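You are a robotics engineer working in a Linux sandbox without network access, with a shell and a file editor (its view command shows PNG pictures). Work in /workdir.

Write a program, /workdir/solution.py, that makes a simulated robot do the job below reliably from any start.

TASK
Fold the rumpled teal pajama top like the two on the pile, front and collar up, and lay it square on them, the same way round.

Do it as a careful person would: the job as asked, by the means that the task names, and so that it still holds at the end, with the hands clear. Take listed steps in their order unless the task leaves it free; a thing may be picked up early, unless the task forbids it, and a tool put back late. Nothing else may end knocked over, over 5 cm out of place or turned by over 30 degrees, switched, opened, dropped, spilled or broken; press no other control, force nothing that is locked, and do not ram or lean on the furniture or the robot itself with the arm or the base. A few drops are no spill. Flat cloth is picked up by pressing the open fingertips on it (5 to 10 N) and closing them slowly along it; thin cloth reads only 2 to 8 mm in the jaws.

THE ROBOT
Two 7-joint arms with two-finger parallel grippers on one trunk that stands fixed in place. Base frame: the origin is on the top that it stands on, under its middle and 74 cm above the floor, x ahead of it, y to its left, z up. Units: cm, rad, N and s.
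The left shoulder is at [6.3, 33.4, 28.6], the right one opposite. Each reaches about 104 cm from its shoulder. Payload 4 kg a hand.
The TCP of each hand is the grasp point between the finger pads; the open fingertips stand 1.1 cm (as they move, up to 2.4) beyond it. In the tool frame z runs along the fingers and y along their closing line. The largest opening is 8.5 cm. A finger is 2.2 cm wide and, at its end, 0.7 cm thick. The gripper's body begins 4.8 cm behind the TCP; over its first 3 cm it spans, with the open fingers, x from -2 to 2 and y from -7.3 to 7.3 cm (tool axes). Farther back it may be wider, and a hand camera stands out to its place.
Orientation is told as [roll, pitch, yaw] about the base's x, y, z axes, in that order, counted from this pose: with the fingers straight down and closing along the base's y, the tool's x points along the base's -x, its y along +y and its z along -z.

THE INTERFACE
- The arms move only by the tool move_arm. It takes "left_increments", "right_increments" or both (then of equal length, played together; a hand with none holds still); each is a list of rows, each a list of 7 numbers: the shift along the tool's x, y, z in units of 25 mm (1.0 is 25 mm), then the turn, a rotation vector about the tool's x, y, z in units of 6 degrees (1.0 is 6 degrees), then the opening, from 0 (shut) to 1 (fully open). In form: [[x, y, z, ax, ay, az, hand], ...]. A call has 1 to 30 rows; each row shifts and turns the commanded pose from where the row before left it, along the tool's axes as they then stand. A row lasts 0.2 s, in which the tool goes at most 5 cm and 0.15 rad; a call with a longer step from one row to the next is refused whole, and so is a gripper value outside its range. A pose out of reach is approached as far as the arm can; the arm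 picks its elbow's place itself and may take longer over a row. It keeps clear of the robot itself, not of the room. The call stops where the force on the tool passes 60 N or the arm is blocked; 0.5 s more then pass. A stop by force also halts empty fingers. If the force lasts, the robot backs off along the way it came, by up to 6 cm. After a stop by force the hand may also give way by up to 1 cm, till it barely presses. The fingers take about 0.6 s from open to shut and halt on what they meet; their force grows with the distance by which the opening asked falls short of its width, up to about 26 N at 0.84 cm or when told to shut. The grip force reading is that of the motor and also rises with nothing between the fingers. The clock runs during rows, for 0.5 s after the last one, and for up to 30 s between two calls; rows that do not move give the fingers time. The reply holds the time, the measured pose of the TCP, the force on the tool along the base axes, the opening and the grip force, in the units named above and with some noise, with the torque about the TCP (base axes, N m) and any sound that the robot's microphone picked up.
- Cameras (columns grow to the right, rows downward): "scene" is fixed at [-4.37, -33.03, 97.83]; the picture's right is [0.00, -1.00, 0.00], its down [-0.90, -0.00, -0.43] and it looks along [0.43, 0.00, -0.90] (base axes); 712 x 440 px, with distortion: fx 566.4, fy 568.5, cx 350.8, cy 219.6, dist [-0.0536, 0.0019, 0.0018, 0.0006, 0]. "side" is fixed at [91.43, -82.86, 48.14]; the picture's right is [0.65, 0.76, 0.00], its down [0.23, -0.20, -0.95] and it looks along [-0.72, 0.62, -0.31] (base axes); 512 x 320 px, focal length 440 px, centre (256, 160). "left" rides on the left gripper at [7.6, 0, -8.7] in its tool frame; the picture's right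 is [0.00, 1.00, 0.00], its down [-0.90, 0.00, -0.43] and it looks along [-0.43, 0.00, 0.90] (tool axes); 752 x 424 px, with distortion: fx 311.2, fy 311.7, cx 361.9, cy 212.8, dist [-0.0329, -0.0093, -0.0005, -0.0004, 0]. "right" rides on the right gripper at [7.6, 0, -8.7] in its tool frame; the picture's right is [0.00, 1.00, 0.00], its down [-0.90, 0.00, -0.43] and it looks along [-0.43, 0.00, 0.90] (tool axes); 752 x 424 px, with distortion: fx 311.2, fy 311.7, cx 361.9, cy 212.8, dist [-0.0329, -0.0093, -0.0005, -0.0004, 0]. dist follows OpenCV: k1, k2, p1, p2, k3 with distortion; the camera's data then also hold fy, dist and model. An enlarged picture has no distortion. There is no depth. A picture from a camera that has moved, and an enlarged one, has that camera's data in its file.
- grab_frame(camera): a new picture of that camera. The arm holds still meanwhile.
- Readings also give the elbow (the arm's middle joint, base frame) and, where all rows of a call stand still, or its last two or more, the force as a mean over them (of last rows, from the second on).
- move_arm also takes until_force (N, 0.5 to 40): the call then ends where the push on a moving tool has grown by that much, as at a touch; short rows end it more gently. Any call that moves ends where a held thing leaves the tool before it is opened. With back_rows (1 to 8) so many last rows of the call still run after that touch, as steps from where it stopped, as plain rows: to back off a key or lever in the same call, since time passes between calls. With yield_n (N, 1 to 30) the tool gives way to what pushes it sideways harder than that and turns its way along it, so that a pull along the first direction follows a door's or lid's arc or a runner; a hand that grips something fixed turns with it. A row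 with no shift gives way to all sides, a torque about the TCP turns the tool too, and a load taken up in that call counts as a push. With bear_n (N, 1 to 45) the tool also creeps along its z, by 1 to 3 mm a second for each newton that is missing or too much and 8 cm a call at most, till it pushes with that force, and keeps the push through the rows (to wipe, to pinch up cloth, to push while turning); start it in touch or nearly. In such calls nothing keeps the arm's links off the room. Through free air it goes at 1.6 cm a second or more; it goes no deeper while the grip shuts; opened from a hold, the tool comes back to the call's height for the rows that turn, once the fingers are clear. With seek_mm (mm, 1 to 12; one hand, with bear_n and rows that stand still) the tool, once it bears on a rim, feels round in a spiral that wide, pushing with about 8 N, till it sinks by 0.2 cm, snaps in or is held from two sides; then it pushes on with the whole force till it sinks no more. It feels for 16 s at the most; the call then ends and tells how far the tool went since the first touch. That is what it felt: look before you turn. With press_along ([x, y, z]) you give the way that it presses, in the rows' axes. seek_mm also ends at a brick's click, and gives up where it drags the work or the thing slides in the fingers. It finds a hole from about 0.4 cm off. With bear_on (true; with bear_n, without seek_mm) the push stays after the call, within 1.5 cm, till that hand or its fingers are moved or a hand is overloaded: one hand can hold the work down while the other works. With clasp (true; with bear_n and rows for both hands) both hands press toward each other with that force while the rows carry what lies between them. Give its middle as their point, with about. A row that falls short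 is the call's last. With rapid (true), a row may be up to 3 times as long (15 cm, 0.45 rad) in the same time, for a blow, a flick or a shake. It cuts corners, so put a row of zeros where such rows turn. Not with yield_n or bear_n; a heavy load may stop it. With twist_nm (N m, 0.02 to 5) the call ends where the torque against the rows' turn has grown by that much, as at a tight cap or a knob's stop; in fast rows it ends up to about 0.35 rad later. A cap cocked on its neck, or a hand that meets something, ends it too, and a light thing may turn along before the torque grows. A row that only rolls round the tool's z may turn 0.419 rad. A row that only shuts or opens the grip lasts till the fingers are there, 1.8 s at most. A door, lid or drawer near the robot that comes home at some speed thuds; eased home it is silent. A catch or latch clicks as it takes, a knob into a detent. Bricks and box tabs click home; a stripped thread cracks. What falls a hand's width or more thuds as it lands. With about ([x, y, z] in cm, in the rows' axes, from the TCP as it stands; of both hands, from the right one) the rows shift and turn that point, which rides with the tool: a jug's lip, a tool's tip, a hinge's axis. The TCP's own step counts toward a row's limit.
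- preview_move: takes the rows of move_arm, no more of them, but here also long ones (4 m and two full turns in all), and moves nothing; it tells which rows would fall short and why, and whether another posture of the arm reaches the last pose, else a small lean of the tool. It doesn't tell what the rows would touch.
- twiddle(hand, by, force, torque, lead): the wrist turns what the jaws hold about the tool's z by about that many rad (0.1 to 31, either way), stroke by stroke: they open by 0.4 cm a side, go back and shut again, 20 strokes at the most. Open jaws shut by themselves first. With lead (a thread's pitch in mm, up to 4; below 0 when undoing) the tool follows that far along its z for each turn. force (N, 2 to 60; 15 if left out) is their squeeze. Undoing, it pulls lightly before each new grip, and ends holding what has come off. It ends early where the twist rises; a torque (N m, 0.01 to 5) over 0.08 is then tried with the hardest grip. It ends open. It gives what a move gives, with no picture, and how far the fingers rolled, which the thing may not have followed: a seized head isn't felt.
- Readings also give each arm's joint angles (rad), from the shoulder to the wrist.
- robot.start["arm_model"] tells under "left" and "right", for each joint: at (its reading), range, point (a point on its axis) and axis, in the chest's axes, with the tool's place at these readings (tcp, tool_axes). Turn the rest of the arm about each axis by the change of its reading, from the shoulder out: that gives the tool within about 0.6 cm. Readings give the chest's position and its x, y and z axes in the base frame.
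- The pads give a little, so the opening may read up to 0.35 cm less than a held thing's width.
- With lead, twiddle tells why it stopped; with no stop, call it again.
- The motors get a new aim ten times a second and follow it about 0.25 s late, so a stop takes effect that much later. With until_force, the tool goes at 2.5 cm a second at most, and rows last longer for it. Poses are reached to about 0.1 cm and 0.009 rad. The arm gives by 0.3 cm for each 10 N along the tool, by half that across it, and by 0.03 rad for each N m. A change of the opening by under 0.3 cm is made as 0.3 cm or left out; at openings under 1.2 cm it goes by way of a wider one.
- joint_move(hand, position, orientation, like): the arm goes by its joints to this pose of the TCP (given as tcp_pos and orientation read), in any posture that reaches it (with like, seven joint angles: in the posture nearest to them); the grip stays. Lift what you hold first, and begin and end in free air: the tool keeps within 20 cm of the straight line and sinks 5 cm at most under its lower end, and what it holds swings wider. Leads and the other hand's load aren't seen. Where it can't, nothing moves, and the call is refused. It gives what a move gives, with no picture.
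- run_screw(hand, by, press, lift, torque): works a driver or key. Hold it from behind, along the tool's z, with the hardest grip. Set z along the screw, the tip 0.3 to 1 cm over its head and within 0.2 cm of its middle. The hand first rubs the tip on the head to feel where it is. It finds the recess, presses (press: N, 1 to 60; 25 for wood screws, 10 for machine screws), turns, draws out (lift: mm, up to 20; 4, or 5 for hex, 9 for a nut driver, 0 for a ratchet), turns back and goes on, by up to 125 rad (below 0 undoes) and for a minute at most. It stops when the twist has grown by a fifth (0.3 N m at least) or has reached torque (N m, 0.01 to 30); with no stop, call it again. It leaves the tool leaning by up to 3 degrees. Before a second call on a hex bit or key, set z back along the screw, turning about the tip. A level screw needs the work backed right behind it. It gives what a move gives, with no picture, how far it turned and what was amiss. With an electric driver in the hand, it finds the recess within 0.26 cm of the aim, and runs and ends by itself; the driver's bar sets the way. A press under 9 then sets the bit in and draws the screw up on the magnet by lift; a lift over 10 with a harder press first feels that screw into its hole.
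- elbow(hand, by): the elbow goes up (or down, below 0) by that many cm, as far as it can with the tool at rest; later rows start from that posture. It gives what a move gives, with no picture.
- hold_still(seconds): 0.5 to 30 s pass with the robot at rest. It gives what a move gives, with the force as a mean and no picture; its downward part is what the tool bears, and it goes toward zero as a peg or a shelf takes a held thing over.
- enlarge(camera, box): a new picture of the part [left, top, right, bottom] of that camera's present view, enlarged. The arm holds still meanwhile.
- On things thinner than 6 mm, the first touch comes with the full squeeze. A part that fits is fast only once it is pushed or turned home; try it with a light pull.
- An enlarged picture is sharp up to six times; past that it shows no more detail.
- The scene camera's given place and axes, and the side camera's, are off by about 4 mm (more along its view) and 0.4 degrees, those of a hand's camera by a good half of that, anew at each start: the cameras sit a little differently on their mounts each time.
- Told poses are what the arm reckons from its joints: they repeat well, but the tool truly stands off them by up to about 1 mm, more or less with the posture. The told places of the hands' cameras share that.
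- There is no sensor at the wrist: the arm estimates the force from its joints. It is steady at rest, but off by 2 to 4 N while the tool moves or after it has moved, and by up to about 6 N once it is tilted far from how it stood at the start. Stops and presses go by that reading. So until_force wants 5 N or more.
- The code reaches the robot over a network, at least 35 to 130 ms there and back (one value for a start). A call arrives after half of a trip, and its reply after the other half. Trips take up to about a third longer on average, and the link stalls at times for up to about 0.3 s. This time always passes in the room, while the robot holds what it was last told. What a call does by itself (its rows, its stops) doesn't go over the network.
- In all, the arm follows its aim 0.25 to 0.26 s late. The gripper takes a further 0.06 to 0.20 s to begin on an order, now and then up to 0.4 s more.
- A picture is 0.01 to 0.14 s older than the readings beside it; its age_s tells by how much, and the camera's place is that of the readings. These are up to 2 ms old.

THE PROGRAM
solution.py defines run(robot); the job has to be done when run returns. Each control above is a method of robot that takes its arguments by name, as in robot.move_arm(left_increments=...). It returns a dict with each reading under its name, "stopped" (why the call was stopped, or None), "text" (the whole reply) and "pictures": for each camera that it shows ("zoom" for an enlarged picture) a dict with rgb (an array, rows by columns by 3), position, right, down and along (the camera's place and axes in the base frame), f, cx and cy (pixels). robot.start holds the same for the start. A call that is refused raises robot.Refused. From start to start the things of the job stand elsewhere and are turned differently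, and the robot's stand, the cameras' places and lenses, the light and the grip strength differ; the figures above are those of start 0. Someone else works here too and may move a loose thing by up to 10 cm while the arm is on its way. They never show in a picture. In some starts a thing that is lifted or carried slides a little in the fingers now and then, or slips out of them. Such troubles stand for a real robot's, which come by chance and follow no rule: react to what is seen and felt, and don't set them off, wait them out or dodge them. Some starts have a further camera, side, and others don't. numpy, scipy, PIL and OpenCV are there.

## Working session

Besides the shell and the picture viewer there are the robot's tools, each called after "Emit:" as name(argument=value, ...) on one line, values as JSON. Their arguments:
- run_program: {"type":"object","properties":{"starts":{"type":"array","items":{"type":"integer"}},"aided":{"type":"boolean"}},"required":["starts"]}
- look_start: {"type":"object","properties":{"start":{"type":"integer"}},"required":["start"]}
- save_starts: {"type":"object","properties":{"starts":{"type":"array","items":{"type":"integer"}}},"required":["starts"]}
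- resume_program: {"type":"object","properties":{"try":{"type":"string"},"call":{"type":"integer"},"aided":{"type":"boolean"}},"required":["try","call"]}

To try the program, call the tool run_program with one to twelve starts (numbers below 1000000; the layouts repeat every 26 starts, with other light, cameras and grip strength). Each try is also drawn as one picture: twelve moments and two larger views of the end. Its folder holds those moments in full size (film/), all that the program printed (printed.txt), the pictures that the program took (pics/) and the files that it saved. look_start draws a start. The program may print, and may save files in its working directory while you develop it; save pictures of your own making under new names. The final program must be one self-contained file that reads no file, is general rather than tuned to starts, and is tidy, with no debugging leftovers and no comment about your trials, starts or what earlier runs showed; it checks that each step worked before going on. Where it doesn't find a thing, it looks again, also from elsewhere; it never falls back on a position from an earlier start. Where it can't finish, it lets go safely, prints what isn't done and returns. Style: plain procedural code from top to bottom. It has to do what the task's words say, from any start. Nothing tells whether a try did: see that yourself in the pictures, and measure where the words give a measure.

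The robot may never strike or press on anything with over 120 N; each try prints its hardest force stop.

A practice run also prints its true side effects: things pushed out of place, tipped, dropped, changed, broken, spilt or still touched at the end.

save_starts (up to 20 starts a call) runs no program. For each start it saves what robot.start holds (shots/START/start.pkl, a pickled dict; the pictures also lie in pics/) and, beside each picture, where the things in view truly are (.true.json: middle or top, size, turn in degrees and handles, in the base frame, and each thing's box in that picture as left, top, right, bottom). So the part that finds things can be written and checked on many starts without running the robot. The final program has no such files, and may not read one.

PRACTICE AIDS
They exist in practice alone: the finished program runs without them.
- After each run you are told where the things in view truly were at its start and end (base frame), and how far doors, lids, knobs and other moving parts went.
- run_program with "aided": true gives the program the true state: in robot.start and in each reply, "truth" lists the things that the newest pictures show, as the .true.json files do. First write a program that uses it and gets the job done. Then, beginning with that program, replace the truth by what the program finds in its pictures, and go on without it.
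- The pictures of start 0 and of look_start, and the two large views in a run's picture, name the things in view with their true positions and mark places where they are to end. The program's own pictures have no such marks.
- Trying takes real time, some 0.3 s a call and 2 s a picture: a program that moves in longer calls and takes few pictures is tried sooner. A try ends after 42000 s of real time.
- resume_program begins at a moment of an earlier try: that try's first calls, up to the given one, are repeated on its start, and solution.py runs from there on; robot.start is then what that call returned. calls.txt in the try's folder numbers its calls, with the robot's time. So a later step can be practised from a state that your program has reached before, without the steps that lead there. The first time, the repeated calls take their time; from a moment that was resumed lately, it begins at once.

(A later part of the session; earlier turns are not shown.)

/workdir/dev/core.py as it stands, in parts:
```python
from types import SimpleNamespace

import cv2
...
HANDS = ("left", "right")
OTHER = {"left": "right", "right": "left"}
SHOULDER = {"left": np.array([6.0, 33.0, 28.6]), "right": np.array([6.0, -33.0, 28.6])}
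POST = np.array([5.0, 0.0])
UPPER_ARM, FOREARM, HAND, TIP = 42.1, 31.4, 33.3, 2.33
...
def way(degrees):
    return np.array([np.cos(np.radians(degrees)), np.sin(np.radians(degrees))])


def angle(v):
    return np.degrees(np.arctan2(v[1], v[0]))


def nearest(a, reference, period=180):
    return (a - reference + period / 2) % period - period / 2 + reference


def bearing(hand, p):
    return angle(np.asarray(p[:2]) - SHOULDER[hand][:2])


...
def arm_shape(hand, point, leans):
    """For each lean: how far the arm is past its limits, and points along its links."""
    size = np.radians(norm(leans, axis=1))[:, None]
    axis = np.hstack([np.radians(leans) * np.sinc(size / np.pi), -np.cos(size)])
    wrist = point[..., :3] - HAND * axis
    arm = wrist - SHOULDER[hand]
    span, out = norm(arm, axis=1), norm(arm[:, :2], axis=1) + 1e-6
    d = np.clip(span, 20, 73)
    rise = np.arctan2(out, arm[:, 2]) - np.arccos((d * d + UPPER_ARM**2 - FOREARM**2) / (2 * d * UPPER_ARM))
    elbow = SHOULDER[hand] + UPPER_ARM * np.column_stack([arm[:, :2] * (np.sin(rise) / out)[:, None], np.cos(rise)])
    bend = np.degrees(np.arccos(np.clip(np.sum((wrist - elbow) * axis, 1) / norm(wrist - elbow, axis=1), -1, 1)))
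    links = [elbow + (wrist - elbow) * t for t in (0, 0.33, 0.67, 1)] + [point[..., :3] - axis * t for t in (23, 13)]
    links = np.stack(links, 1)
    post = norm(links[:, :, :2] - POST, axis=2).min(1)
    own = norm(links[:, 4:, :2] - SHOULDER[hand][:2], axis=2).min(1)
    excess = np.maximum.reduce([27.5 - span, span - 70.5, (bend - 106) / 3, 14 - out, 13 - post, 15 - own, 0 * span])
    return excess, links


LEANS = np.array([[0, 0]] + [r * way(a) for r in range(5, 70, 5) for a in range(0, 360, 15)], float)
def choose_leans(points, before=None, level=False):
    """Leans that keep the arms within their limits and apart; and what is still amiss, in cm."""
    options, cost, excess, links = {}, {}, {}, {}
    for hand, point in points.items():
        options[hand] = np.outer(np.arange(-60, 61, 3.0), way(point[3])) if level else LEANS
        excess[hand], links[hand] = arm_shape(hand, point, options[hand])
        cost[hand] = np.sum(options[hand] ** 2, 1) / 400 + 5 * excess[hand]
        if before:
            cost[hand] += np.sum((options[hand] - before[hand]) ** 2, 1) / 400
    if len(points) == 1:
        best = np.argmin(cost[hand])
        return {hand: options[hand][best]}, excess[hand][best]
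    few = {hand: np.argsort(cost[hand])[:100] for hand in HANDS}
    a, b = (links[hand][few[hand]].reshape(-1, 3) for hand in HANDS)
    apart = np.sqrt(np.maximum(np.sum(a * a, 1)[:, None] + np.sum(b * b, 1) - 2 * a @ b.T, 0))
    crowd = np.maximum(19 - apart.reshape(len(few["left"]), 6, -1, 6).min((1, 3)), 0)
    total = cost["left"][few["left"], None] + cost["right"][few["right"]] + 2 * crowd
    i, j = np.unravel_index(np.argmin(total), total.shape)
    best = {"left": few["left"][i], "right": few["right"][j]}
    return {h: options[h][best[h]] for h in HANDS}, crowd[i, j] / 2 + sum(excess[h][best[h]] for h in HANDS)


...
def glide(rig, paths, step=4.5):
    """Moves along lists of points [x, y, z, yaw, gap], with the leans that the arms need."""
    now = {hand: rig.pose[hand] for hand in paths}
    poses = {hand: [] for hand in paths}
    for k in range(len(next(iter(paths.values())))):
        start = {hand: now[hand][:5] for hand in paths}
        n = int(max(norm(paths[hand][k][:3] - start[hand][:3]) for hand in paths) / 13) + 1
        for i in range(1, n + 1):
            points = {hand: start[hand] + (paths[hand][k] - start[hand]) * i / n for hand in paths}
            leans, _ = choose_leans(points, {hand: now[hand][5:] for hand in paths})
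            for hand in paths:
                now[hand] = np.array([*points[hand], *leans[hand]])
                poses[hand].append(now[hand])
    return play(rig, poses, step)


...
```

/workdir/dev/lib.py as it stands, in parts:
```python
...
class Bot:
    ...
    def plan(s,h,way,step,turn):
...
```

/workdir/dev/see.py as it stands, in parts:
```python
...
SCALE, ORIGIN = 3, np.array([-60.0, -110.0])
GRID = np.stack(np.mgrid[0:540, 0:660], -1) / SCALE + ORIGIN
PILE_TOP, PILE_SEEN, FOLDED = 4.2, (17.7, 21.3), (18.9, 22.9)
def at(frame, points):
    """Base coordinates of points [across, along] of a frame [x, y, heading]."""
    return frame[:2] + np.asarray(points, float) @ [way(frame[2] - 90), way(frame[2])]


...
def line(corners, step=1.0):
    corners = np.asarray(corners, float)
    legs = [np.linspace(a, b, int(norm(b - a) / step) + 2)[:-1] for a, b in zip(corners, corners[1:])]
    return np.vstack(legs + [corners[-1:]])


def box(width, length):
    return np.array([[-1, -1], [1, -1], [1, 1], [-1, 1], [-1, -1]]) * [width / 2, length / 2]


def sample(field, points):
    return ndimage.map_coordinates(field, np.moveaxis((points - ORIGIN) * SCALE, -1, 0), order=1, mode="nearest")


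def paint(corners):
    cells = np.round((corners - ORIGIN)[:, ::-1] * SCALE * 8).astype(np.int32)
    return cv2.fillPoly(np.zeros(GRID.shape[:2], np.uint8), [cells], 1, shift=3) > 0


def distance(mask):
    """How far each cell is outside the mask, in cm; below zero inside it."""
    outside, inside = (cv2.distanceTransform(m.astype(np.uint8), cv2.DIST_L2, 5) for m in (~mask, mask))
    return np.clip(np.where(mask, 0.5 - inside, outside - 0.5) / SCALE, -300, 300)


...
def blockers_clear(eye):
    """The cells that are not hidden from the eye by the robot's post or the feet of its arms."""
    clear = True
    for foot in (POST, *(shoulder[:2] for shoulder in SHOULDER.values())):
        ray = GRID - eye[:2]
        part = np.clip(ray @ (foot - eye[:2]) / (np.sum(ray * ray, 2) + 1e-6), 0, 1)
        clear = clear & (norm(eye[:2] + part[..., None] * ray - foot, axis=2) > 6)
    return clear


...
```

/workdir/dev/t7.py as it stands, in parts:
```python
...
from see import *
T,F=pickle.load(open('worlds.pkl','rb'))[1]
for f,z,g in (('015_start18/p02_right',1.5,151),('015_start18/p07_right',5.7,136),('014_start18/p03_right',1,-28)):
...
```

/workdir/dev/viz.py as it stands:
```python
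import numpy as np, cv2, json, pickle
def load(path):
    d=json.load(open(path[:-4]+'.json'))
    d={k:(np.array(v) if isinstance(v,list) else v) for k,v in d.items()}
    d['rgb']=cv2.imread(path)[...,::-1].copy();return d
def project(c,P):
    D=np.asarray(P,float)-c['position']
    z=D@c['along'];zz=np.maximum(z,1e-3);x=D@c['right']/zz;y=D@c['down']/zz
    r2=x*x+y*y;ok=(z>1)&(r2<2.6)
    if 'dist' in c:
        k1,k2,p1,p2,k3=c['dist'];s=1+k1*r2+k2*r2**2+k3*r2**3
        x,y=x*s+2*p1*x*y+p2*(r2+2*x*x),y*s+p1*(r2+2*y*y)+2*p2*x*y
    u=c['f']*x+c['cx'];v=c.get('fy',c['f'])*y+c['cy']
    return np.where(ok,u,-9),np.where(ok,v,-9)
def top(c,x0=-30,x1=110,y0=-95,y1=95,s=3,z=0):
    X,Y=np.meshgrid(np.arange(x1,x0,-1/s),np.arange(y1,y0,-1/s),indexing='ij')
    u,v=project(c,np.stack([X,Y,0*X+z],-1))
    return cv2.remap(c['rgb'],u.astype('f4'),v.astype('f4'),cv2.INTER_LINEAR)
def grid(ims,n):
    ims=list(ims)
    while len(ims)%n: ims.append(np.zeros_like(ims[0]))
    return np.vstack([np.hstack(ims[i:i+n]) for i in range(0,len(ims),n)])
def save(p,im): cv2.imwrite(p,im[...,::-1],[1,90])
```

View /tmp/a.jpg

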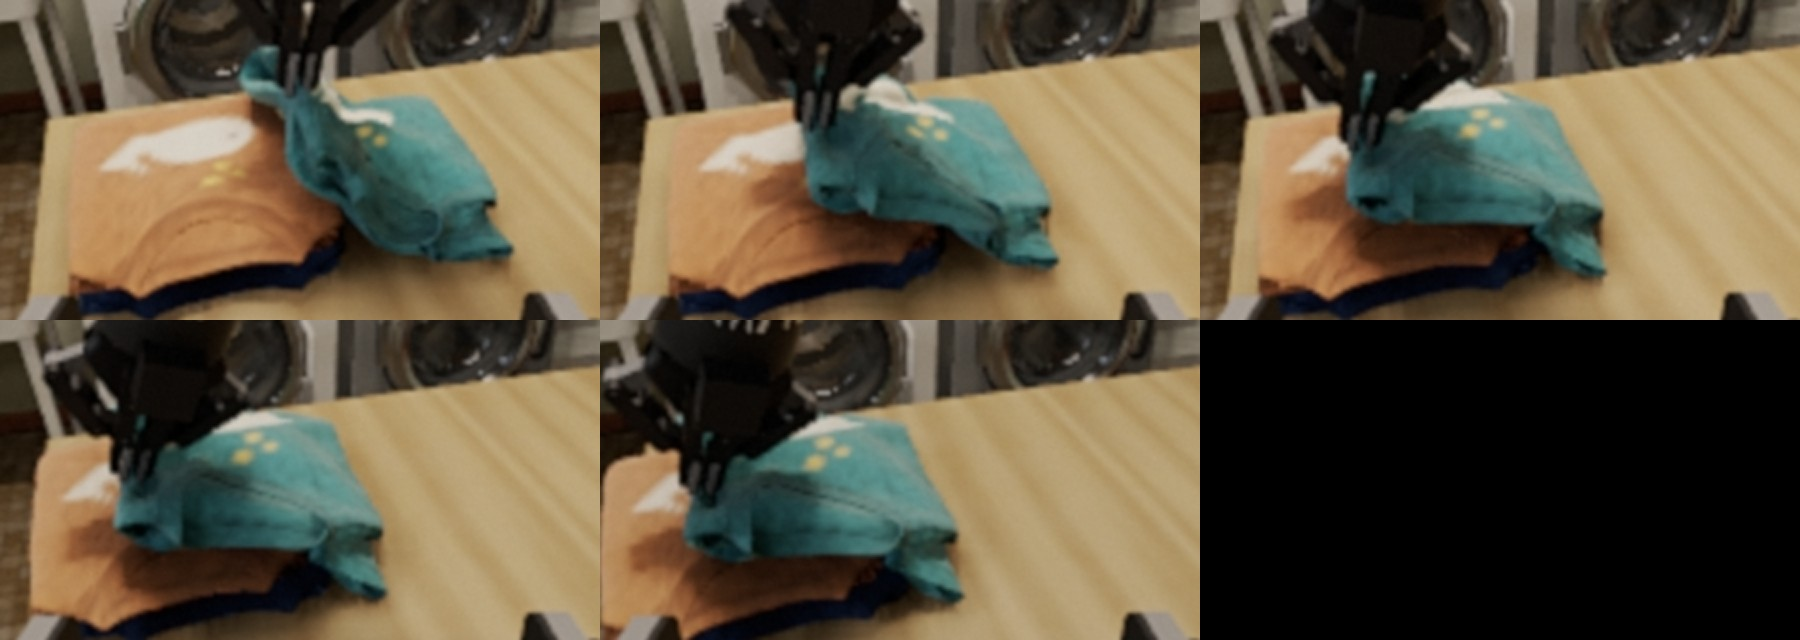

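```bash
cd /workdir/dev; grep -A1 -E "move_arm" ../runs/019_start18/log.txt | grep " r \[" | tail -10 | cut -c1-200; grep -E "pic p0[2-8]" ../runs/019_start18/log.txt | cut -c1-200
```

```text
     r [60.45, -48.89, 44.63] [  0.  14. 164.] F [1.2, -2.0, -1.0] gap 8.48 0.1 q [-0.1  0.5  0.4  0.9 -0.2  1.6  0.1]
     r [69.93, -41.96, 2.96] [  0.   0. 135.] F [-2.3, -0.1, 10.5] gap 4.05 2.2 q [-0.1  1.1  0.1  1.  -0.1  1.1 -0.6]
     r [68.8, -43.27, 3.14] [ -0.   1. 135.] F [4.4, 0.8, 7.8] gap 0.36 40.6 q [-0.1  1.   0.1  1.1 -0.1  1.  -0.6]
     r [78.48, -37.07, 11.21] [ -8.   6. 127.] F [0.8, -1.3, -1.1] gap 0.36 40.5 q [-0.   1.1  0.1  0.8 -0.2  1.2 -0.8]
     r [82.94, -33.1, 9.13] [-12.   9. 128.] F [0.4, -1.2, -1.1] gap 0.36 41.0 q [ 0.   1.1  0.1  0.7 -0.2  1.1 -0.8]
     r [85.48, -30.02, 8.23] [-15.  13. 130.] F [0.4, -3.1, -0.7] gap 0.36 41.0 q [ 0.1  1.2  0.2  0.7 -0.1  1.  -0.8]
     r [86.52, -28.25, 7.96] [-19.  17. 131.] F [-0.9, -2.1, 0.5] gap 0.36 40.6 q [ 0.1  1.1  0.1  0.8 -0.1  0.8 -0.8]
     r [87.6, -26.3, 7.75] [-18.  18. 133.] F [-0.5, -2.7, 1.9] gap 0.36 40.8 q [ 0.1  1.2  0.2  0.7 -0.1  0.8 -0.8]
     r [90.02, -23.45, 19.32] [-26.  24. 130.] F [0.8, -1.4, -1.3] gap 2.44 0.0 q [ 0.2  1.   0.2  0.7 -0.1  0.8 -0.9]
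     r [72.79, -31.21, 44.05] [   0.   22. -178.] F [0.7, -0.3, -1.4] gap 8.53 0.0 q [ 0.1  0.6  0.3  0.6 -0.3  1.5  0.1]
#13 pic p02 right [[53.4, -42.7, 1.9], [59.9, -41.1, 1.2], [62.1, -50.9, 1.9], [64.5, -53.8, 0.8]] neck [56.3, -40.4, 1.4] open 0.27 top 4.0
#19 pic p03 left [[65.7, -33.7, 1.8], [71.6, -33.5, 3.9], [73.6, -42.6, 2.0], [75.7, -45.6, 0.8]] neck [69.1, -31.9, 2.6] open 0.22 top 10.7
#21 pic p04 left [[68.5, -31.9, 3.4], [74.8, -31.0, 5.2], [76.2, -40.4, 2.5], [78.7, -43.0, 1.0]] neck [71.9, -29.9, 4.4] open 0.24 top 9.0
#23 pic p05 left [[70.6, -29.7, 4.1], [77.4, -28.4, 5.5], [78.3, -38.4, 4.4], [81.1, -41.0, 2.7]] neck [74.5, -27.6, 5.1] open 0.24 top 8.5
#25 pic p06 left [[71.8, -28.6, 4.2], [78.6, -26.9, 5.5], [79.6, -37.0, 4.7], [82.3, -39.8, 3.2]] neck [75.7, -26.2, 5.3] open 0.25 top 8.5
#27 pic p07 left [[72.9, -27.4, 4.2], [79.7, -25.3, 5.5], [81.1, -35.4, 4.8], [83.9, -38.1, 3.3]] neck [76.8, -24.8, 5.3] open 0.24 top 8.4
#32 pic p08 right [[72.7, -27.5, 4.0], [79.7, -24.5, 5.1], [81.0, -35.2, 4.8], [83.9, -38.1, 3.3]] neck [76.8, -23.9, 5.3] open 0.27 top 7.7
```

```bash
cd /workdir/dev; python - <<'E'
s=open('core.py').read()
s=s.replace("""    return np.array([np.cos(np.radians(degrees)), np.sin(np.radians(degrees))])""","""    return np.stack([np.cos(np.radians(degrees)), np.sin(np.radians(degrees))], -1)""")
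s=s.replace("return np.degrees(np.arctan2(v[1], v[0]))","return np.degrees(np.arctan2(v[..., 1], v[..., 0]))")
s=s.replace("from types import SimpleNamespace\n","from functools import lru_cache\nfrom types import SimpleNamespace\n")
s=s.replace("own = norm(links[:, 4:, :2] - SHOULDER[hand][:2], axis=2).min(1)","foot = np.minimum(*(norm(links[:, 4:, :2] - SHOULDER[h][:2], axis=2).min(1) for h in HANDS))").replace("15 - own","15 - foot")
s=s.replace('"""Leans that keep the arms within their limits and apart; and what is still amiss, in cm."""','"""Leans that keep the arms within their limits and apart; and a cost, mostly the cm still amiss."""')
s=s.replace("return {hand: options[hand][best]}, excess[hand][best]","return {hand: options[hand][best]}, cost[hand][best] / 5")
s=s.replace("return {h: options[h][best[h]] for h in HANDS}, crowd[i, j] / 2 + sum(excess[h][best[h]] for h in HANDS)","return {h: options[h][best[h]] for h in HANDS}, total[i, j] / 5")
s=s.replace("options, cost, excess, links = {}, {}, {}, {}","options, cost, links = {}, {}, {}").replace("excess[hand], links[hand] = arm","excess, links[hand] = arm").replace("/ 400 + 5 * excess[hand]","/ 400 + 5 * excess")
s=s.replace("""                now[hand] = np.array([*points[hand], *leans[hand]])
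""","""                now[hand] = np.array([*points[hand], *leans[hand]])
                now[hand][3] = np.clip(now[hand][3], *(bearing(hand, now[hand]) + [25, 335]))
""")
open('core.py','w').write(s)
s=open('see.py').read()
s=s.replace("    return frame[:2] + np.asarray(points, float) @ [way(frame[2] - 90), way(frame[2])]","    frame, points = np.asarray(frame, float), np.asarray(points, float)\n    return frame[..., :2] + points[..., :1] * way(frame[..., 2] - 90) + points[..., 1:] * way(frame[..., 2])")
open('see.py','w').write(s)
E
cat > plan.py <<'E'
from act import *
#---
HALF = [(15.4, 0), (16, 24), (20, 24), (23.5, 31), (14, 38.2), (5.3, 42.5), (0, 41.4)]
FLAT = np.vstack([line(np.multiply(HALF, [side, 1]), 7) for side in (1, -1)] + [[(a, b) for a in (-8, 0, 8) for b in (0, 9, 18, 27, 35)]])
HEM_GRIP, COLLAR_GRIP, FOLD_LINE, STACK_MIDDLE = 13.6, 6.7, 9.4, 7.7
AXLE, RUN_IN = 6.5, 6


def set_pile(rig, pile):
    """Notes the pile's place, and how far each cell is from it, from the robot's feet and from the table's edge."""
    rig.pile = pile
    rig.off_pile = distance(paint(at(pile, box(*FOLDED))))
    feet = np.min([norm(GRID - foot, axis=2) for foot in FEET], 0) - 5.5
    rig.clear = np.minimum(rig.off_pile, feet)
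    rig.floor = np.minimum(-distance(rig.table), feet)
    rig.room = np.minimum(rig.floor, rig.off_pile)


def shortfall(field, points, margin):
    return np.maximum(margin - sample(field, points), 0).max(-1)


@lru_cache(maxsize=None)
def reach_map(hand, z):
    cells = GRID[4::9, 4::9]
    points = np.column_stack([cells.reshape(-1, 2), np.full(cells.size // 2, z)])
    cost = np.min([lean @ lean / 2000 + arm_shape(hand, points, lean[None])[0] for lean in LEANS[::5]], 0)
    return cv2.resize(cost.reshape(cells.shape[:2]), (9 * cells.shape[1], 9 * cells.shape[0]))


def reach(hand, points, z=1):
    """How hard it is for a hand to be at these points."""
    return sample(reach_map(hand, z), points)


def places(rig, step=3):
    """Frames all over the free part of the table."""
    cells = GRID[::step * SCALE, ::step * SCALE][rig.room[::step * SCALE, ::step * SCALE] > 0]
    cells = cells[np.minimum(reach("left", cells), reach("right", cells)) < 6]
    return np.array([[*cell, heading] for heading in range(-180, 180, 10) for cell in cells])


def cheapest(frames, rough, exact, count=24):
    """The best frame: the roughly best few of each heading are given their exact cost."""
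    order = np.argsort(rough)
    short = np.concatenate([order[frames[order, 2] == heading][:2] for heading in np.unique(frames[:, 2])])
    return min(((exact(frames[k], k), frames[k]) for k in short[np.argsort(rough[short])][:count]), key=lambda pair: pair[0])


def lay_paths(starts, frame, across, hang):
    """For each hand the points [x, y, z, part of the turn made] that lift the cloth, hang it and draw it out; and the turn."""
    middle, top = np.mean(list(starts.values()), 0), at(frame, [0, hang + RUN_IN - 2])
    before = {hand: starts[hand] - middle for hand in starts}
    after = {hand: at(frame, [across[hand], 0]) - frame[:2] for hand in starts}
    turn = nearest(angle(after["left"]), 90, 360) - nearest(angle(before["left"]), 90, 360) if len(starts) == 2 else 0
    paths = {}
    for hand in starts:
        paths[hand] = []
        for part, rise in ((0, 0), (0.3, 0.55), (0.65, 0.95), (1, 1), (1, 1.002), (1, 1)):
            offset = way(angle(before[hand]) + part * turn) * (norm(before[hand]) * (1 - part) + norm(after[hand]) * part)
            paths[hand].append([*(middle + (top - middle) * part + offset), 12 + (hang - 12) * rise, part])
        paths[hand] += [[*at(frame, [across[hand], b]), z, 1] for b, z in ((hang - 7.6, hang - 9), (3.4, 3), (0, 1))]
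    return {hand: np.array(path) for hand, path in paths.items()}, turn


def grip_points(grips):
    return {hand: np.array([*(edge + into), 0.2, angle(into) + 90]) for hand, (edge, into) in grips.items()}


def lay_effort(grips, frame, across, hang):
    paths, _ = lay_paths({hand: grip[0] for hand, grip in grips.items()}, frame, across, hang)
    return sum(choose_leans({hand: path[k] for hand, path in paths.items()})[1] for k in (2, 3, 7, 8))


def lay_cost(rig, frames, across, hang):
    """A rough cost of drawing the cloth out to each of the frames."""
    cost = sum(reach(h, at(frames, [a, 0])) + reach(h, at(frames, [a, hang + RUN_IN - 2]), hang) for h, a in across.items())
    if len(across) == 2:
        cost += np.maximum(-np.sign(across["right"]) * way(frames[:, 2])[:, 0] - 0.1, 0) * 6
    return cost + 0.15 * shortfall(rig.room, at(frames[:, None], [[a, hang + RUN_IN - 2] for a in (-8, 0, 8)]), 2)


def share(grips, ends=()):
    """The cost and the order of hands with which two grips are best taken, and carried to their ends."""
    def cost(hands):
        taking = choose_leans(grip_points(dict(zip(hands, grips))), level=True)[1]
        return taking + sum(choose_leans(dict(zip(hands, pair)))[1] for pair in ends)
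    return min((cost(hands), hands) for hands in (HANDS, HANDS[::-1]))


def fold_effort(frame):
    """How hard the three folds are on the arms with the top lying flat at a frame."""
    def grip(a, b, heading):
        return at(frame, [a, b]), way(frame[2] + heading)

    def spots(z, *points):
        return [np.array([*at(frame, point), z]) for point in points]
    cost = sum(share([grip(s * 15.4, 2.2, s * 90), grip(s * 22, 29, s * 60)], [spots(2, (s * 2, 2.2), (-s * 3, 30.5))])[0] for s in (1, -1))
    over = [spots(z, (-COLLAR_GRIP, b), (COLLAR_GRIP, b)) for b, z in ((19, 15), (-3, 2))]
    return cost + share([grip(s * COLLAR_GRIP, 42, 180) for s in (-1, 1)], over)[0]


def fold_room(rig, frames):
    """How far the flat top at each frame, or the fingers that fold it, would be short of room."""
    fingers = [(s * a, b) for s in (1, -1) for a, b in ((15.4, 2.2), (22, 29), (COLLAR_GRIP, 42), (COLLAR_GRIP, -3), (HEM_GRIP, -1))]
    cloth = at(frames[:, None], FLAT)
    return shortfall(rig.room, cloth, 0.5) + 0.1 * shortfall(rig.room, cloth, 5) + 0.5 * shortfall(rig.clear, at(frames[:, None], fingers), 4.5)


def stack_at(frame):
    return np.array([*at(frame, [0, STACK_MIDDLE]), frame[2] + 180])


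def half_extent(size, edge):
    return size[1] / 2 if edge == 180 else size[0] / 2


def tow_route(rig, stack, goal, edge, climbing):
    """The cheapest way to tow the folded top by the middle of one edge: its cost, the hand and the poses of the axle.

    Towed cloth trails like a cart with its axle behind its middle, so a route is made of turns about that axle and straight runs."""
    lead, aim = stack[2] + edge, goal[2] + edge
    first, last = stack[:2] - AXLE * way(lead), goal[:2] - AXLE * way(aim)
    half = half_extent(FOLDED, edge)
    runs = np.repeat([2 * half + 8, 2 * half, 1.2 * half, 0.5 * half], 81)
    turning = last - runs[:, None] * way(aim)
    via = (first + turning) / 2 + np.tile(np.mgrid[-4:5, -4:5].reshape(2, -1).T * 7.0, (4, 1))
    out = nearest(angle(via - first), lead, 360)
    on = nearest(angle(turning - via), out, 360)
    end = nearest(aim, on, 360)
    keys = [(first, lead), (first, out), (via, out), (via, on), (turning, on), (turning, end), (last, end)]
    keys = np.stack([np.column_stack([np.broadcast_to(p, via.shape), np.broadcast_to(h, len(via))]) for p, h in keys], 1)
    poses = np.concatenate([np.linspace(keys[:, k], keys[:, k + 1], 5, axis=1)[:, 1:] for k in range(6)], 1)
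    cloth = at(poses[:, :, None], line(box(2 * half_extent(FOLDED[::-1], edge), 2 * half), 12) + [0, AXLE])
    steps = np.diff(keys, axis=1)
    cost = shortfall(rig.floor, cloth, 0).max(1) + abs(steps[..., 2]).sum(1) / 130 + norm(steps[..., :2], axis=2).sum(1) / 100
    cost += 0.5 * shortfall(rig.off_pile, cloth[:, :20] if climbing else cloth, 0).max(1) + abs(steps[:, 4, 2]) * np.exp(-runs / 15) / 12
    hitch = at(poses, [0, AXLE + half - 2])
    costs = np.array([cost + reach(hand, hitch).max(1) for hand in HANDS]) + (0 if edge == 180 else 1.5)
    hand, best = np.unravel_index(np.argmin(costs), costs.shape)
    return costs[hand, best], HANDS[hand], keys[best]


def plan_tow(rig, stack):
    """The cost of getting the folded top onto the pile, and the first tow of it: the hand, the edge and the route."""
    plans = []
    for edge in (180, 90, -90):
        stage = np.array([*(rig.pile[:2] - (2 * half_extent(FOLDED, edge) + 4) * way(rig.pile[2] + edge)), rig.pile[2]])
        if edge != 180 and sample(rig.floor, stage[None, :2])[0] < 5:
            continue
        cost, hand, route = tow_route(rig, stack, rig.pile, edge, True)
        plans.append((cost, hand, edge, route))
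        if min(plan[0] for plan in plans) > 3.5:
            rest = tow_route(rig, stage, rig.pile, edge, True)[0] + 0.7
            for other in (180, 90, -90):
                cost, hand, route = tow_route(rig, stack, stage, other, False)
                plans.append((cost + rest, hand, other, route))
    return min(plans, key=lambda plan: plan[0])


def work_cost(rig, frame):
    return 2 * fold_room(rig, frame[None])[0] + 0.5 * fold_effort(frame) + 0.7 * plan_tow(rig, stack_at(frame))[0]


def plan_work(rig, grips, across):
    """Where to lay the top out by its hem so that it can be folded and towed to the pile; and the cost."""
    frames = places(rig, 2)
    flats = np.column_stack([at(frames, [0, -2.3]), frames[:, 2]])
    rough = 2 * fold_room(rig, flats) + 0.5 * lay_cost(rig, frames, across, 43) + abs(nearest(frames[:, 2] + 180 - rig.pile[2], 0, 360)) / 150
    for a, b in (((15, 2), (21, 29)), ((-15, 2), (-21, 29)), ((-7, 41), (7, 41)), ((-7, -2), (7, -2))):
        rough += 0.5 * np.minimum(*(reach(h, at(flats, a)) + reach(OTHER[h], at(flats, b)) for h in HANDS))
    return cheapest(frames, rough, lambda frame, k: work_cost(rig, flats[k]) + 0.5 * lay_effort(grips, frame, across, 43))
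E
sed -i 's/^POST = np.array(\[5.0, 0.0\])/POST = np.array([5.0, 0.0])\nFEET = (POST, SHOULDER["left"][:2], SHOULDER["right"][:2])/' core.py
sed -i 's/for foot in (POST, \*(shoulder\[:2\] for shoulder in SHOULDER.values())):/for foot in FEET:/' see.py
cat > t8.py <<'E'
import glob,pickle,time,sys
from plan import *
import viz
np.set_printoptions(suppress=True,linewidth=200,precision=1)
W=pickle.load(open('worlds.pkl','rb'));ims=[]
def draw(im,P,c,closed=True,w=1): cv2.polylines(im,[np.round((P-ORIGIN)[:,::-1]*3).astype('i4')],closed,c,w)
for s,(T,F) in W.items():
    rig=SimpleNamespace(table=T);set_pile(rig,F)
    im=np.dstack([T*120+60]*3).astype('u1');im[rig.clear<0]=(200,120,40)
    for sg in (1,-1):
        t=time.time();across={'left':-sg*HEM_GRIP,'right':sg*HEM_GRIP}
        grips={'left':(np.array([35,14.]),np.array([1.,0])),'right':(np.array([35,-14.]),np.array([1.,0]))}
        c,fr=plan_work(rig,grips,across);flat=np.array([*at(fr,[0,-2.3]),fr[2]]);tw=plan_tow(rig,stack_at(flat))
        print(s,sg,'cost %.1f'%c,flat,'room %.1f fold %.1f lay %.1f tow %.1f'%(fold_room(rig,flat[None])[0],fold_effort(flat),lay_effort(grips,fr,across,43),tw[0]),tw[1:3],tw[3][:,2],'%.1fs'%(time.time()-t))
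        col=(0,255,255) if sg==1 else (255,0,255)
        draw(im,at(flat,np.vstack([HALF,np.multiply(HALF[::-1],[-1,1])])),col,w=2 if sg==1 else 1)
        if sg==1:
            for k in tw[3]: draw(im,at(k,box(19,22)+[0,AXLE] if tw[2]==180 else box(22,19)+[0,AXLE]),(0,0,255))
    im=im[60:480,60:600][::-1,::-1].copy();cv2.putText(im,str(s),(5,25),0,.9,(255,0,0),2);ims.append(im)
viz.save('/tmp/a.jpg',cv2.resize(viz.grid(ims,4),None,fx=.8,fy=.8,interpolation=cv2.INTER_AREA))
E
python t8.py
```

```text
0 1 cost 3.2 [  42.4   34.3 -100. ] room 0.0 fold 1.2 lay 0.2 tow 3.5 ('right', 180) [260.  255.5 255.5 255.5 255.5 271.  271. ] 4.7s
0 -1 cost 1.2 [  60.2   16.8 -160. ] room 0.0 fold 0.7 lay 0.0 tow 1.1 ('right', 180) [200.  249.7 249.7 249.7 249.7 271.  271. ] 3.6s
10 1 cost 1.6 [  46.8   36.2 -110. ] room 0.0 fold 1.3 lay 0.3 tow 1.1 ('right', 180) [250.  286.6 286.6 286.6 286.6 271.  271. ] 3.1s
10 -1 cost 1.5 [  54.    27.1 -150. ] room 0.1 fold 1.2 lay 0.0 tow 0.9 ('right', 180) [210.  265.1 265.1 265.1 265.1 271.  271. ] 3.1s
1 1 cost 2.4 [ 26.9  16.  -60. ] room 0.0 fold 1.2 lay 1.0 tow 1.8 ('right', 180) [300.  339.7 339.7 322.3 322.3 316.  316. ] 3.9s
1 -1 cost 1.8 [  53.1    4.  -120. ] room 0.0 fold 0.7 lay 0.5 tow 1.7 ('right', 180) [240.  301.1 301.1 301.1 301.1 316.  316. ] 3.3s
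2 1 cost 8.7 [-16.3   8.4 -10. ] room 0.9 fold 4.1 lay 0.2 tow 6.7 ('right', 180) [350.  347.7 347.7 328.9 328.9 316.  316. ] 4.3s
2 -1 cost 6.4 [  18.3   -4.  -180. ] room 0.6 fold 1.7 lay 0.5 tow 5.9 ('right', -90) [-90.  -70.4 -70.4  25.8  25.8  46.   46. ] 4.2s
14 1 cost 6.2 [-8.3  4.   0. ] room 0.6 fold 1.5 lay 0.4 tow 5.8 ('right', -90) [ 90.  -47.9 -47.9  25.3  25.3  46.   46. ] 4.3s
14 -1 cost 6.2 [  18.3   -4.  -180. ] room 0.6 fold 1.7 lay 0.5 tow 5.6 ('left', -90) [-90.  -70.8 -70.8   7.6   7.6  46.   46. ] 4.6s
5 1 cost 6.1 [-8.3 -4.   0. ] room 0.6 fold 1.5 lay 0.4 tow 5.7 ('left', 180) [360.  364.  364.  319.2 319.2 316.  316. ] 4.4s
5 -1 cost 5.5 [  18.3   -4.  -180. ] room 0.6 fold 1.7 lay 0.5 tow 4.6 ('right', -90) [-90.  -44.3 -44.3  33.3  33.3  46.   46. ] 4.6s
4 1 cost 3.0 [ 21.7 -16.4  10. ] room 0.0 fold 0.8 lay 0.8 tow 3.1 ('right', -90) [100.   91.3  91.3  91.3  91.3  91.   91. ] 4.2s
4 -1 cost 2.9 [ 48.8 -28.2 110. ] room 0.0 fold 0.8 lay 0.2 tow 3.4 ('left', -90) [200.  70.  70.  70.  70.  91.  91.] 4.2s
23 1 cost 3.0 [ 42.4 -32.3 100. ] room 0.2 fold 1.2 lay 0.3 tow 2.7 ('left', -90) [190.   97.1  97.1  90.9  90.9  91.   91. ] 4.1s
23 -1 cost 2.8 [ 44.8 -30.2 110. ] room 0.1 fold 1.2 lay 0.2 tow 2.8 ('left', -90) [200.  141.8 141.8  92.5  92.5  91.   91. ] 3.9s
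24 1 cost 8.8 [-16.3  -8.4  10. ] room 0.9 fold 4.1 lay 0.2 tow 6.9 ('right', 180) [370.  474.7 474.7 359.  359.  361.  361. ] 4.3s
24 -1 cost 4.9 [  18.3   -4.  -180. ] room 0.6 fold 1.7 lay 0.5 tow 3.8 ('right', -90) [-90.  -50.  -50.   83.1  83.1  91.   91. ] 4.5s
15 1 cost 3.5 [19.7 20.   0. ] room 0.0 fold 1.2 lay 1.2 tow 3.3 ('left', 180) [360.  405.3 405.3 406.1 406.1 406.  406. ] 4.7s
15 -1 cost 3.5 [  58.    25.1 -150. ] room 0.0 fold 0.9 lay 0.0 tow 4.4 ('left', -90) [ -60.  -128.2 -128.2 -220.3 -220.3 -224.  -224. ] 4.7s
25 1 cost 3.1 [17.7  4.   0. ] room 0.0 fold 1.1 lay 0.7 tow 3.2 ('left', 180) [360.  405.1 405.1 405.1 405.1 406.  406. ] 4.6s
25 -1 cost 2.7 [ 59.5  -9.8 130. ] room 0.0 fold 0.8 lay 0.2 tow 3.2 ('left', -90) [220.  108.6 108.6 136.3 136.3 136.  136. ] 4.4s
6 1 cost 5.6 [ 34.4 -38.3 100. ] room 0.2 fold 2.7 lay 0.4 tow 5.3 ('right', 180) [460.  565.2 565.2 463.3 463.3 451.  451. ] 4.9s
6 -1 cost 5.9 [ 34.4 -38.3 100. ] room 0.2 fold 2.7 lay 1.0 tow 5.3 ('right', 180) [460.  565.2 565.2 463.3 463.3 451.  451. ] 4.7s
```

```bash
cd /workdir; ls; ls dev; wc -l dev/*.py; cat dev/core.py
```

```text
dev
pics
runs
shots
solution.py
start0
__pycache__
act.py
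core.py
dbg.py
exp.py
lay.py
lib.py
lib_old.py
mosaic.py
plan.py
see.py
show.py
t1.py
t2.py
t3.py
t4.py
t5.py
t6.py
t7.py
t8.py
tops.py
viz.py
worlds.pkl
   77 dev/act.py
  191 dev/core.py
   37 dev/dbg.py
   48 dev/exp.py
   20 dev/lay.py
  163 dev/lib.py
  166 dev/lib_old.py
   16 dev/mosaic.py
  172 dev/plan.py
  217 dev/see.py
   11 dev/show.py
   14 dev/t1.py
   20 dev/t2.py
   15 dev/t3.py
   18 dev/t4.py
   17 dev/t5.py
   16 dev/t6.py
    6 dev/t7.py
   20 dev/t8.py
   14 dev/tops.py
   23 dev/viz.py
 1281 total
from functools import lru_cache
from types import SimpleNamespace

import cv2
import numpy as np
from numpy.linalg import norm
from scipy import ndimage
from scipy.optimize import least_squares
from scipy.spatial.transform import Rotation

HANDS = ("left", "right")
OTHER = {"left": "right", "right": "left"}
SHOULDER = {"left": np.array([6.0, 33.0, 28.6]), "right": np.array([6.0, -33.0, 28.6])}
POST = np.array([5.0, 0.0])
FEET = (POST, SHOULDER["left"][:2], SHOULDER["right"][:2])
UPPER_ARM, FOREARM, HAND, TIP = 42.1, 31.4, 33.3, 2.33
DOWN = np.diag([-1.0, 1.0, -1.0])
OPEN = 8.5


def unit(v):
    return np.asarray(v, float) / max(norm(v), 1e-9)


def way(degrees):
    return np.stack([np.cos(np.radians(degrees)), np.sin(np.radians(degrees))], -1)


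def angle(v):
    return np.degrees(np.arctan2(v[..., 1], v[..., 0]))


def nearest(a, reference, period=180):
    return (a - reference + period / 2) % period - period / 2 + reference


def bearing(hand, p):
    return angle(np.asarray(p[:2]) - SHOULDER[hand][:2])


def tool_axes(pose):
    lean = Rotation.from_rotvec([pose[6], -pose[5], 0], degrees=True)
    return (lean * Rotation.from_euler("z", pose[3], degrees=True)).as_matrix() @ DOWN


def tcp(pose):
    return pose[:3] - TIP * tool_axes(pose)[:, 2]


def read_pose(reply, hand, gap, yaw=None):
    axes = Rotation.from_euler("xyz", reply[hand + "_orientation"]).as_matrix() @ DOWN
    tip = np.array(reply[hand + "_tcp_pos"]) + TIP * axes[:, 2]
    lean = unit(axes[:2, 2]) * np.degrees(np.arccos(np.clip(-axes[2, 2], -1, 1)))
    upright = Rotation.from_rotvec([lean[1], -lean[0], 0], degrees=True).as_matrix().T @ axes @ DOWN
    if yaw is None:
        roll = np.degrees(reply[hand + "_joint angles"][6])
        yaw = bearing(hand, tip) + 180 + (roll if hand == "right" else -roll)
    return np.array([*tip, nearest(angle(upright[:, 0]), yaw, 360), gap, *lean])


def arm_shape(hand, point, leans):
    """For each lean: how far the arm is past its limits, and points along its links."""
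    size = np.radians(norm(leans, axis=1))[:, None]
    axis = np.hstack([np.radians(leans) * np.sinc(size / np.pi), -np.cos(size)])
    wrist = point[..., :3] - HAND * axis
    arm = wrist - SHOULDER[hand]
    span, out = norm(arm, axis=1), norm(arm[:, :2], axis=1) + 1e-6
    d = np.clip(span, 20, 73)
    rise = np.arctan2(out, arm[:, 2]) - np.arccos((d * d + UPPER_ARM**2 - FOREARM**2) / (2 * d * UPPER_ARM))
    elbow = SHOULDER[hand] + UPPER_ARM * np.column_stack([arm[:, :2] * (np.sin(rise) / out)[:, None], np.cos(rise)])
    bend = np.degrees(np.arccos(np.clip(np.sum((wrist - elbow) * axis, 1) / norm(wrist - elbow, axis=1), -1, 1)))
    links = [elbow + (wrist - elbow) * t for t in (0, 0.33, 0.67, 1)] + [point[..., :3] - axis * t for t in (23, 13)]
    links = np.stack(links, 1)
    post = norm(links[:, :, :2] - POST, axis=2).min(1)
    foot = np.minimum(*(norm(links[:, 4:, :2] - SHOULDER[h][:2], axis=2).min(1) for h in HANDS))
    excess = np.maximum.reduce([27.5 - span, span - 70.5, (bend - 106) / 3, 14 - out, 13 - post, 15 - foot, 0 * span])
    return excess, links


LEANS = np.array([[0, 0]] + [r * way(a) for r in range(5, 70, 5) for a in range(0, 360, 15)], float)


def choose_leans(points, before=None, level=False):
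    """Leans that keep the arms within their limits and apart; and a cost, mostly the cm still amiss."""
    options, cost, links = {}, {}, {}
    for hand, point in points.items():
        options[hand] = np.outer(np.arange(-60, 61, 3.0), way(point[3])) if level else LEANS
        excess, links[hand] = arm_shape(hand, point, options[hand])
        cost[hand] = np.sum(options[hand] ** 2, 1) / 400 + 5 * excess
        if before:
            cost[hand] += np.sum((options[hand] - before[hand]) ** 2, 1) / 400
    if len(points) == 1:
        best = np.argmin(cost[hand])
        return {hand: options[hand][best]}, cost[hand][best] / 5
    few = {hand: np.argsort(cost[hand])[:100] for hand in HANDS}
    a, b = (links[hand][few[hand]].reshape(-1, 3) for hand in HANDS)
    apart = np.sqrt(np.maximum(np.sum(a * a, 1)[:, None] + np.sum(b * b, 1) - 2 * a @ b.T, 0))
    crowd = np.maximum(19 - apart.reshape(len(few["left"]), 6, -1, 6).min((1, 3)), 0)
    total = cost["left"][few["left"], None] + cost["right"][few["right"]] + 2 * crowd
    i, j = np.unravel_index(np.argmin(total), total.shape)
    best = {"left": few["left"][i], "right": few["right"][j]}
    return {h: options[h][best[h]] for h in HANDS}, total[i, j] / 5


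def play(rig, poses, step=4.5):
    """Takes the hands through their lists of poses together. True if they got to the end."""
    goals = [dict(zip(poses, goal)) for goal in zip(*poses.values())]
    for _ in range(10):
        now = {hand: rig.pose[hand] for hand in poses}
        rows = {hand: [] for hand in poses}
        for _ in range(30):
            change = {hand: goals[0][hand] - now[hand] for hand in poses}
            parts = 1 + int(max(max(norm(c[:3]) / step + norm(c[5:]) / 90, (abs(c[3]) + norm(c[5:])) / 8) for c in change.values()))
            for hand in poses:
                pose, axes = now[hand] + change[hand] / parts, tool_axes(now[hand])
                shift = axes.T @ (tcp(pose) - tcp(now[hand])) / 2.5
                spin = Rotation.from_matrix(axes.T @ tool_axes(pose)).as_rotvec(degrees=True) / 6
                rows[hand].append([*shift.tolist(), *spin.tolist(), float(np.clip(pose[4] / OPEN, 0, 1))])
                now[hand] = pose
            goals = goals[1:] if parts == 1 else goals
            if not goals:
                break
        rig.reply = rig.robot.move_arm(**{hand + "_increments": rows[hand] for hand in poses})
        real = {hand: read_pose(rig.reply, hand, now[hand][4], now[hand][3]) for hand in poses}
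        if rig.reply["stopped"]:
            rig.pose.update({hand: shifted(real[hand], gap=0 if holds(rig, hand) else rig.reply[hand + "_finger_gap"]) for hand in poses})
            return False
        short = max(norm(real[hand][:3] - now[hand][:3]) for hand in poses) > 1.5
        rig.pose.update(real if short or "out of reach" in rig.reply["text"] else now)
        if not goals:
            return not short
    return False


def holds(rig, hand):
    return 0.06 < rig.reply[hand + "_finger_gap"] < 1.8 and rig.reply[hand + "_grasp_force"] > 4


def glide(rig, paths, step=4.5):
    """Moves along lists of points [x, y, z, yaw, gap], with the leans that the arms need."""
    now = {hand: rig.pose[hand] for hand in paths}
    poses = {hand: [] for hand in paths}
    for k in range(len(next(iter(paths.values())))):
        start = {hand: now[hand][:5] for hand in paths}
        n = int(max(norm(paths[hand][k][:3] - start[hand][:3]) for hand in paths) / 13) + 1
        for i in range(1, n + 1):
            points = {hand: start[hand] + (paths[hand][k] - start[hand]) * i / n for hand in paths}
            leans, _ = choose_leans(points, {hand: now[hand][5:] for hand in paths})
            for hand in paths:
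                now[hand] = np.array([*points[hand], *leans[hand]])
                now[hand][3] = np.clip(now[hand][3], *(bearing(hand, now[hand]) + [25, 335]))
                poses[hand].append(now[hand])
    return play(rig, poses, step)


def shifted(pose, shift=(0, 0), rise=0.0, gap=None):
    return pose + [shift[0], shift[1], rise, 0, 0 if gap is None else gap - pose[4], 0, 0]


def finger_yaw(hand, p, inward, turn=0):
    """The yaw that closes the fingers along `inward` and leaves the wrist room for a later turn."""
    return nearest(angle(inward) + 90, bearing(hand, p) + 180 - turn / 2)


CAMERA_AT, CAMERA_TILT = np.array([7.6, 0.0, -8.7 - TIP]), 25.5


def view_pose(hand, target, height):
    """The pose from which the hand's camera has the target clear of the fingers, from as nearly above as it can."""
    out = way(bearing(hand, target))
    best = None
    for slant in np.arange(-24, 56, 2.0):
        pose = np.array([0, 0, 0, angle(out) + 180, OPEN, *(out * (slant - 11 + CAMERA_TILT))])
        pose[:3] = [*(target - out * height * np.tan(np.radians(slant))), height] - tool_axes(pose) @ CAMERA_AT
        cost = abs(slant) + 20 * arm_shape(hand, pose, pose[None, 5:])[0][0]
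        if best is None or cost < best[0]:
            best = cost, pose
    return best[1]


def swing(rig, hand, pose):
    """Takes an empty hand to a pose by its joints, which also brings the elbow back up."""
    side = 1 if hand == "right" else -1
    turn = bearing(hand, pose)
    like = [side * np.radians(turn), 0.3, 0, 1.5, 0, 1.0, side * np.radians(nearest(pose[3] - turn - 180, 0, 360))]
    orientation = Rotation.from_matrix(tool_axes(pose) @ DOWN).as_euler("xyz")
    try:
        rig.reply = rig.robot.joint_move(hand=hand, position=tcp(pose).tolist(), orientation=orientation.tolist(), like=[float(q) for q in like])
        rig.pose[hand] = np.array([*pose[:3], nearest(pose[3], turn + 180, 360), rig.pose[hand][4], *pose[5:]])
    except rig.robot.Refused:
        play(rig, {hand: [pose]})
```

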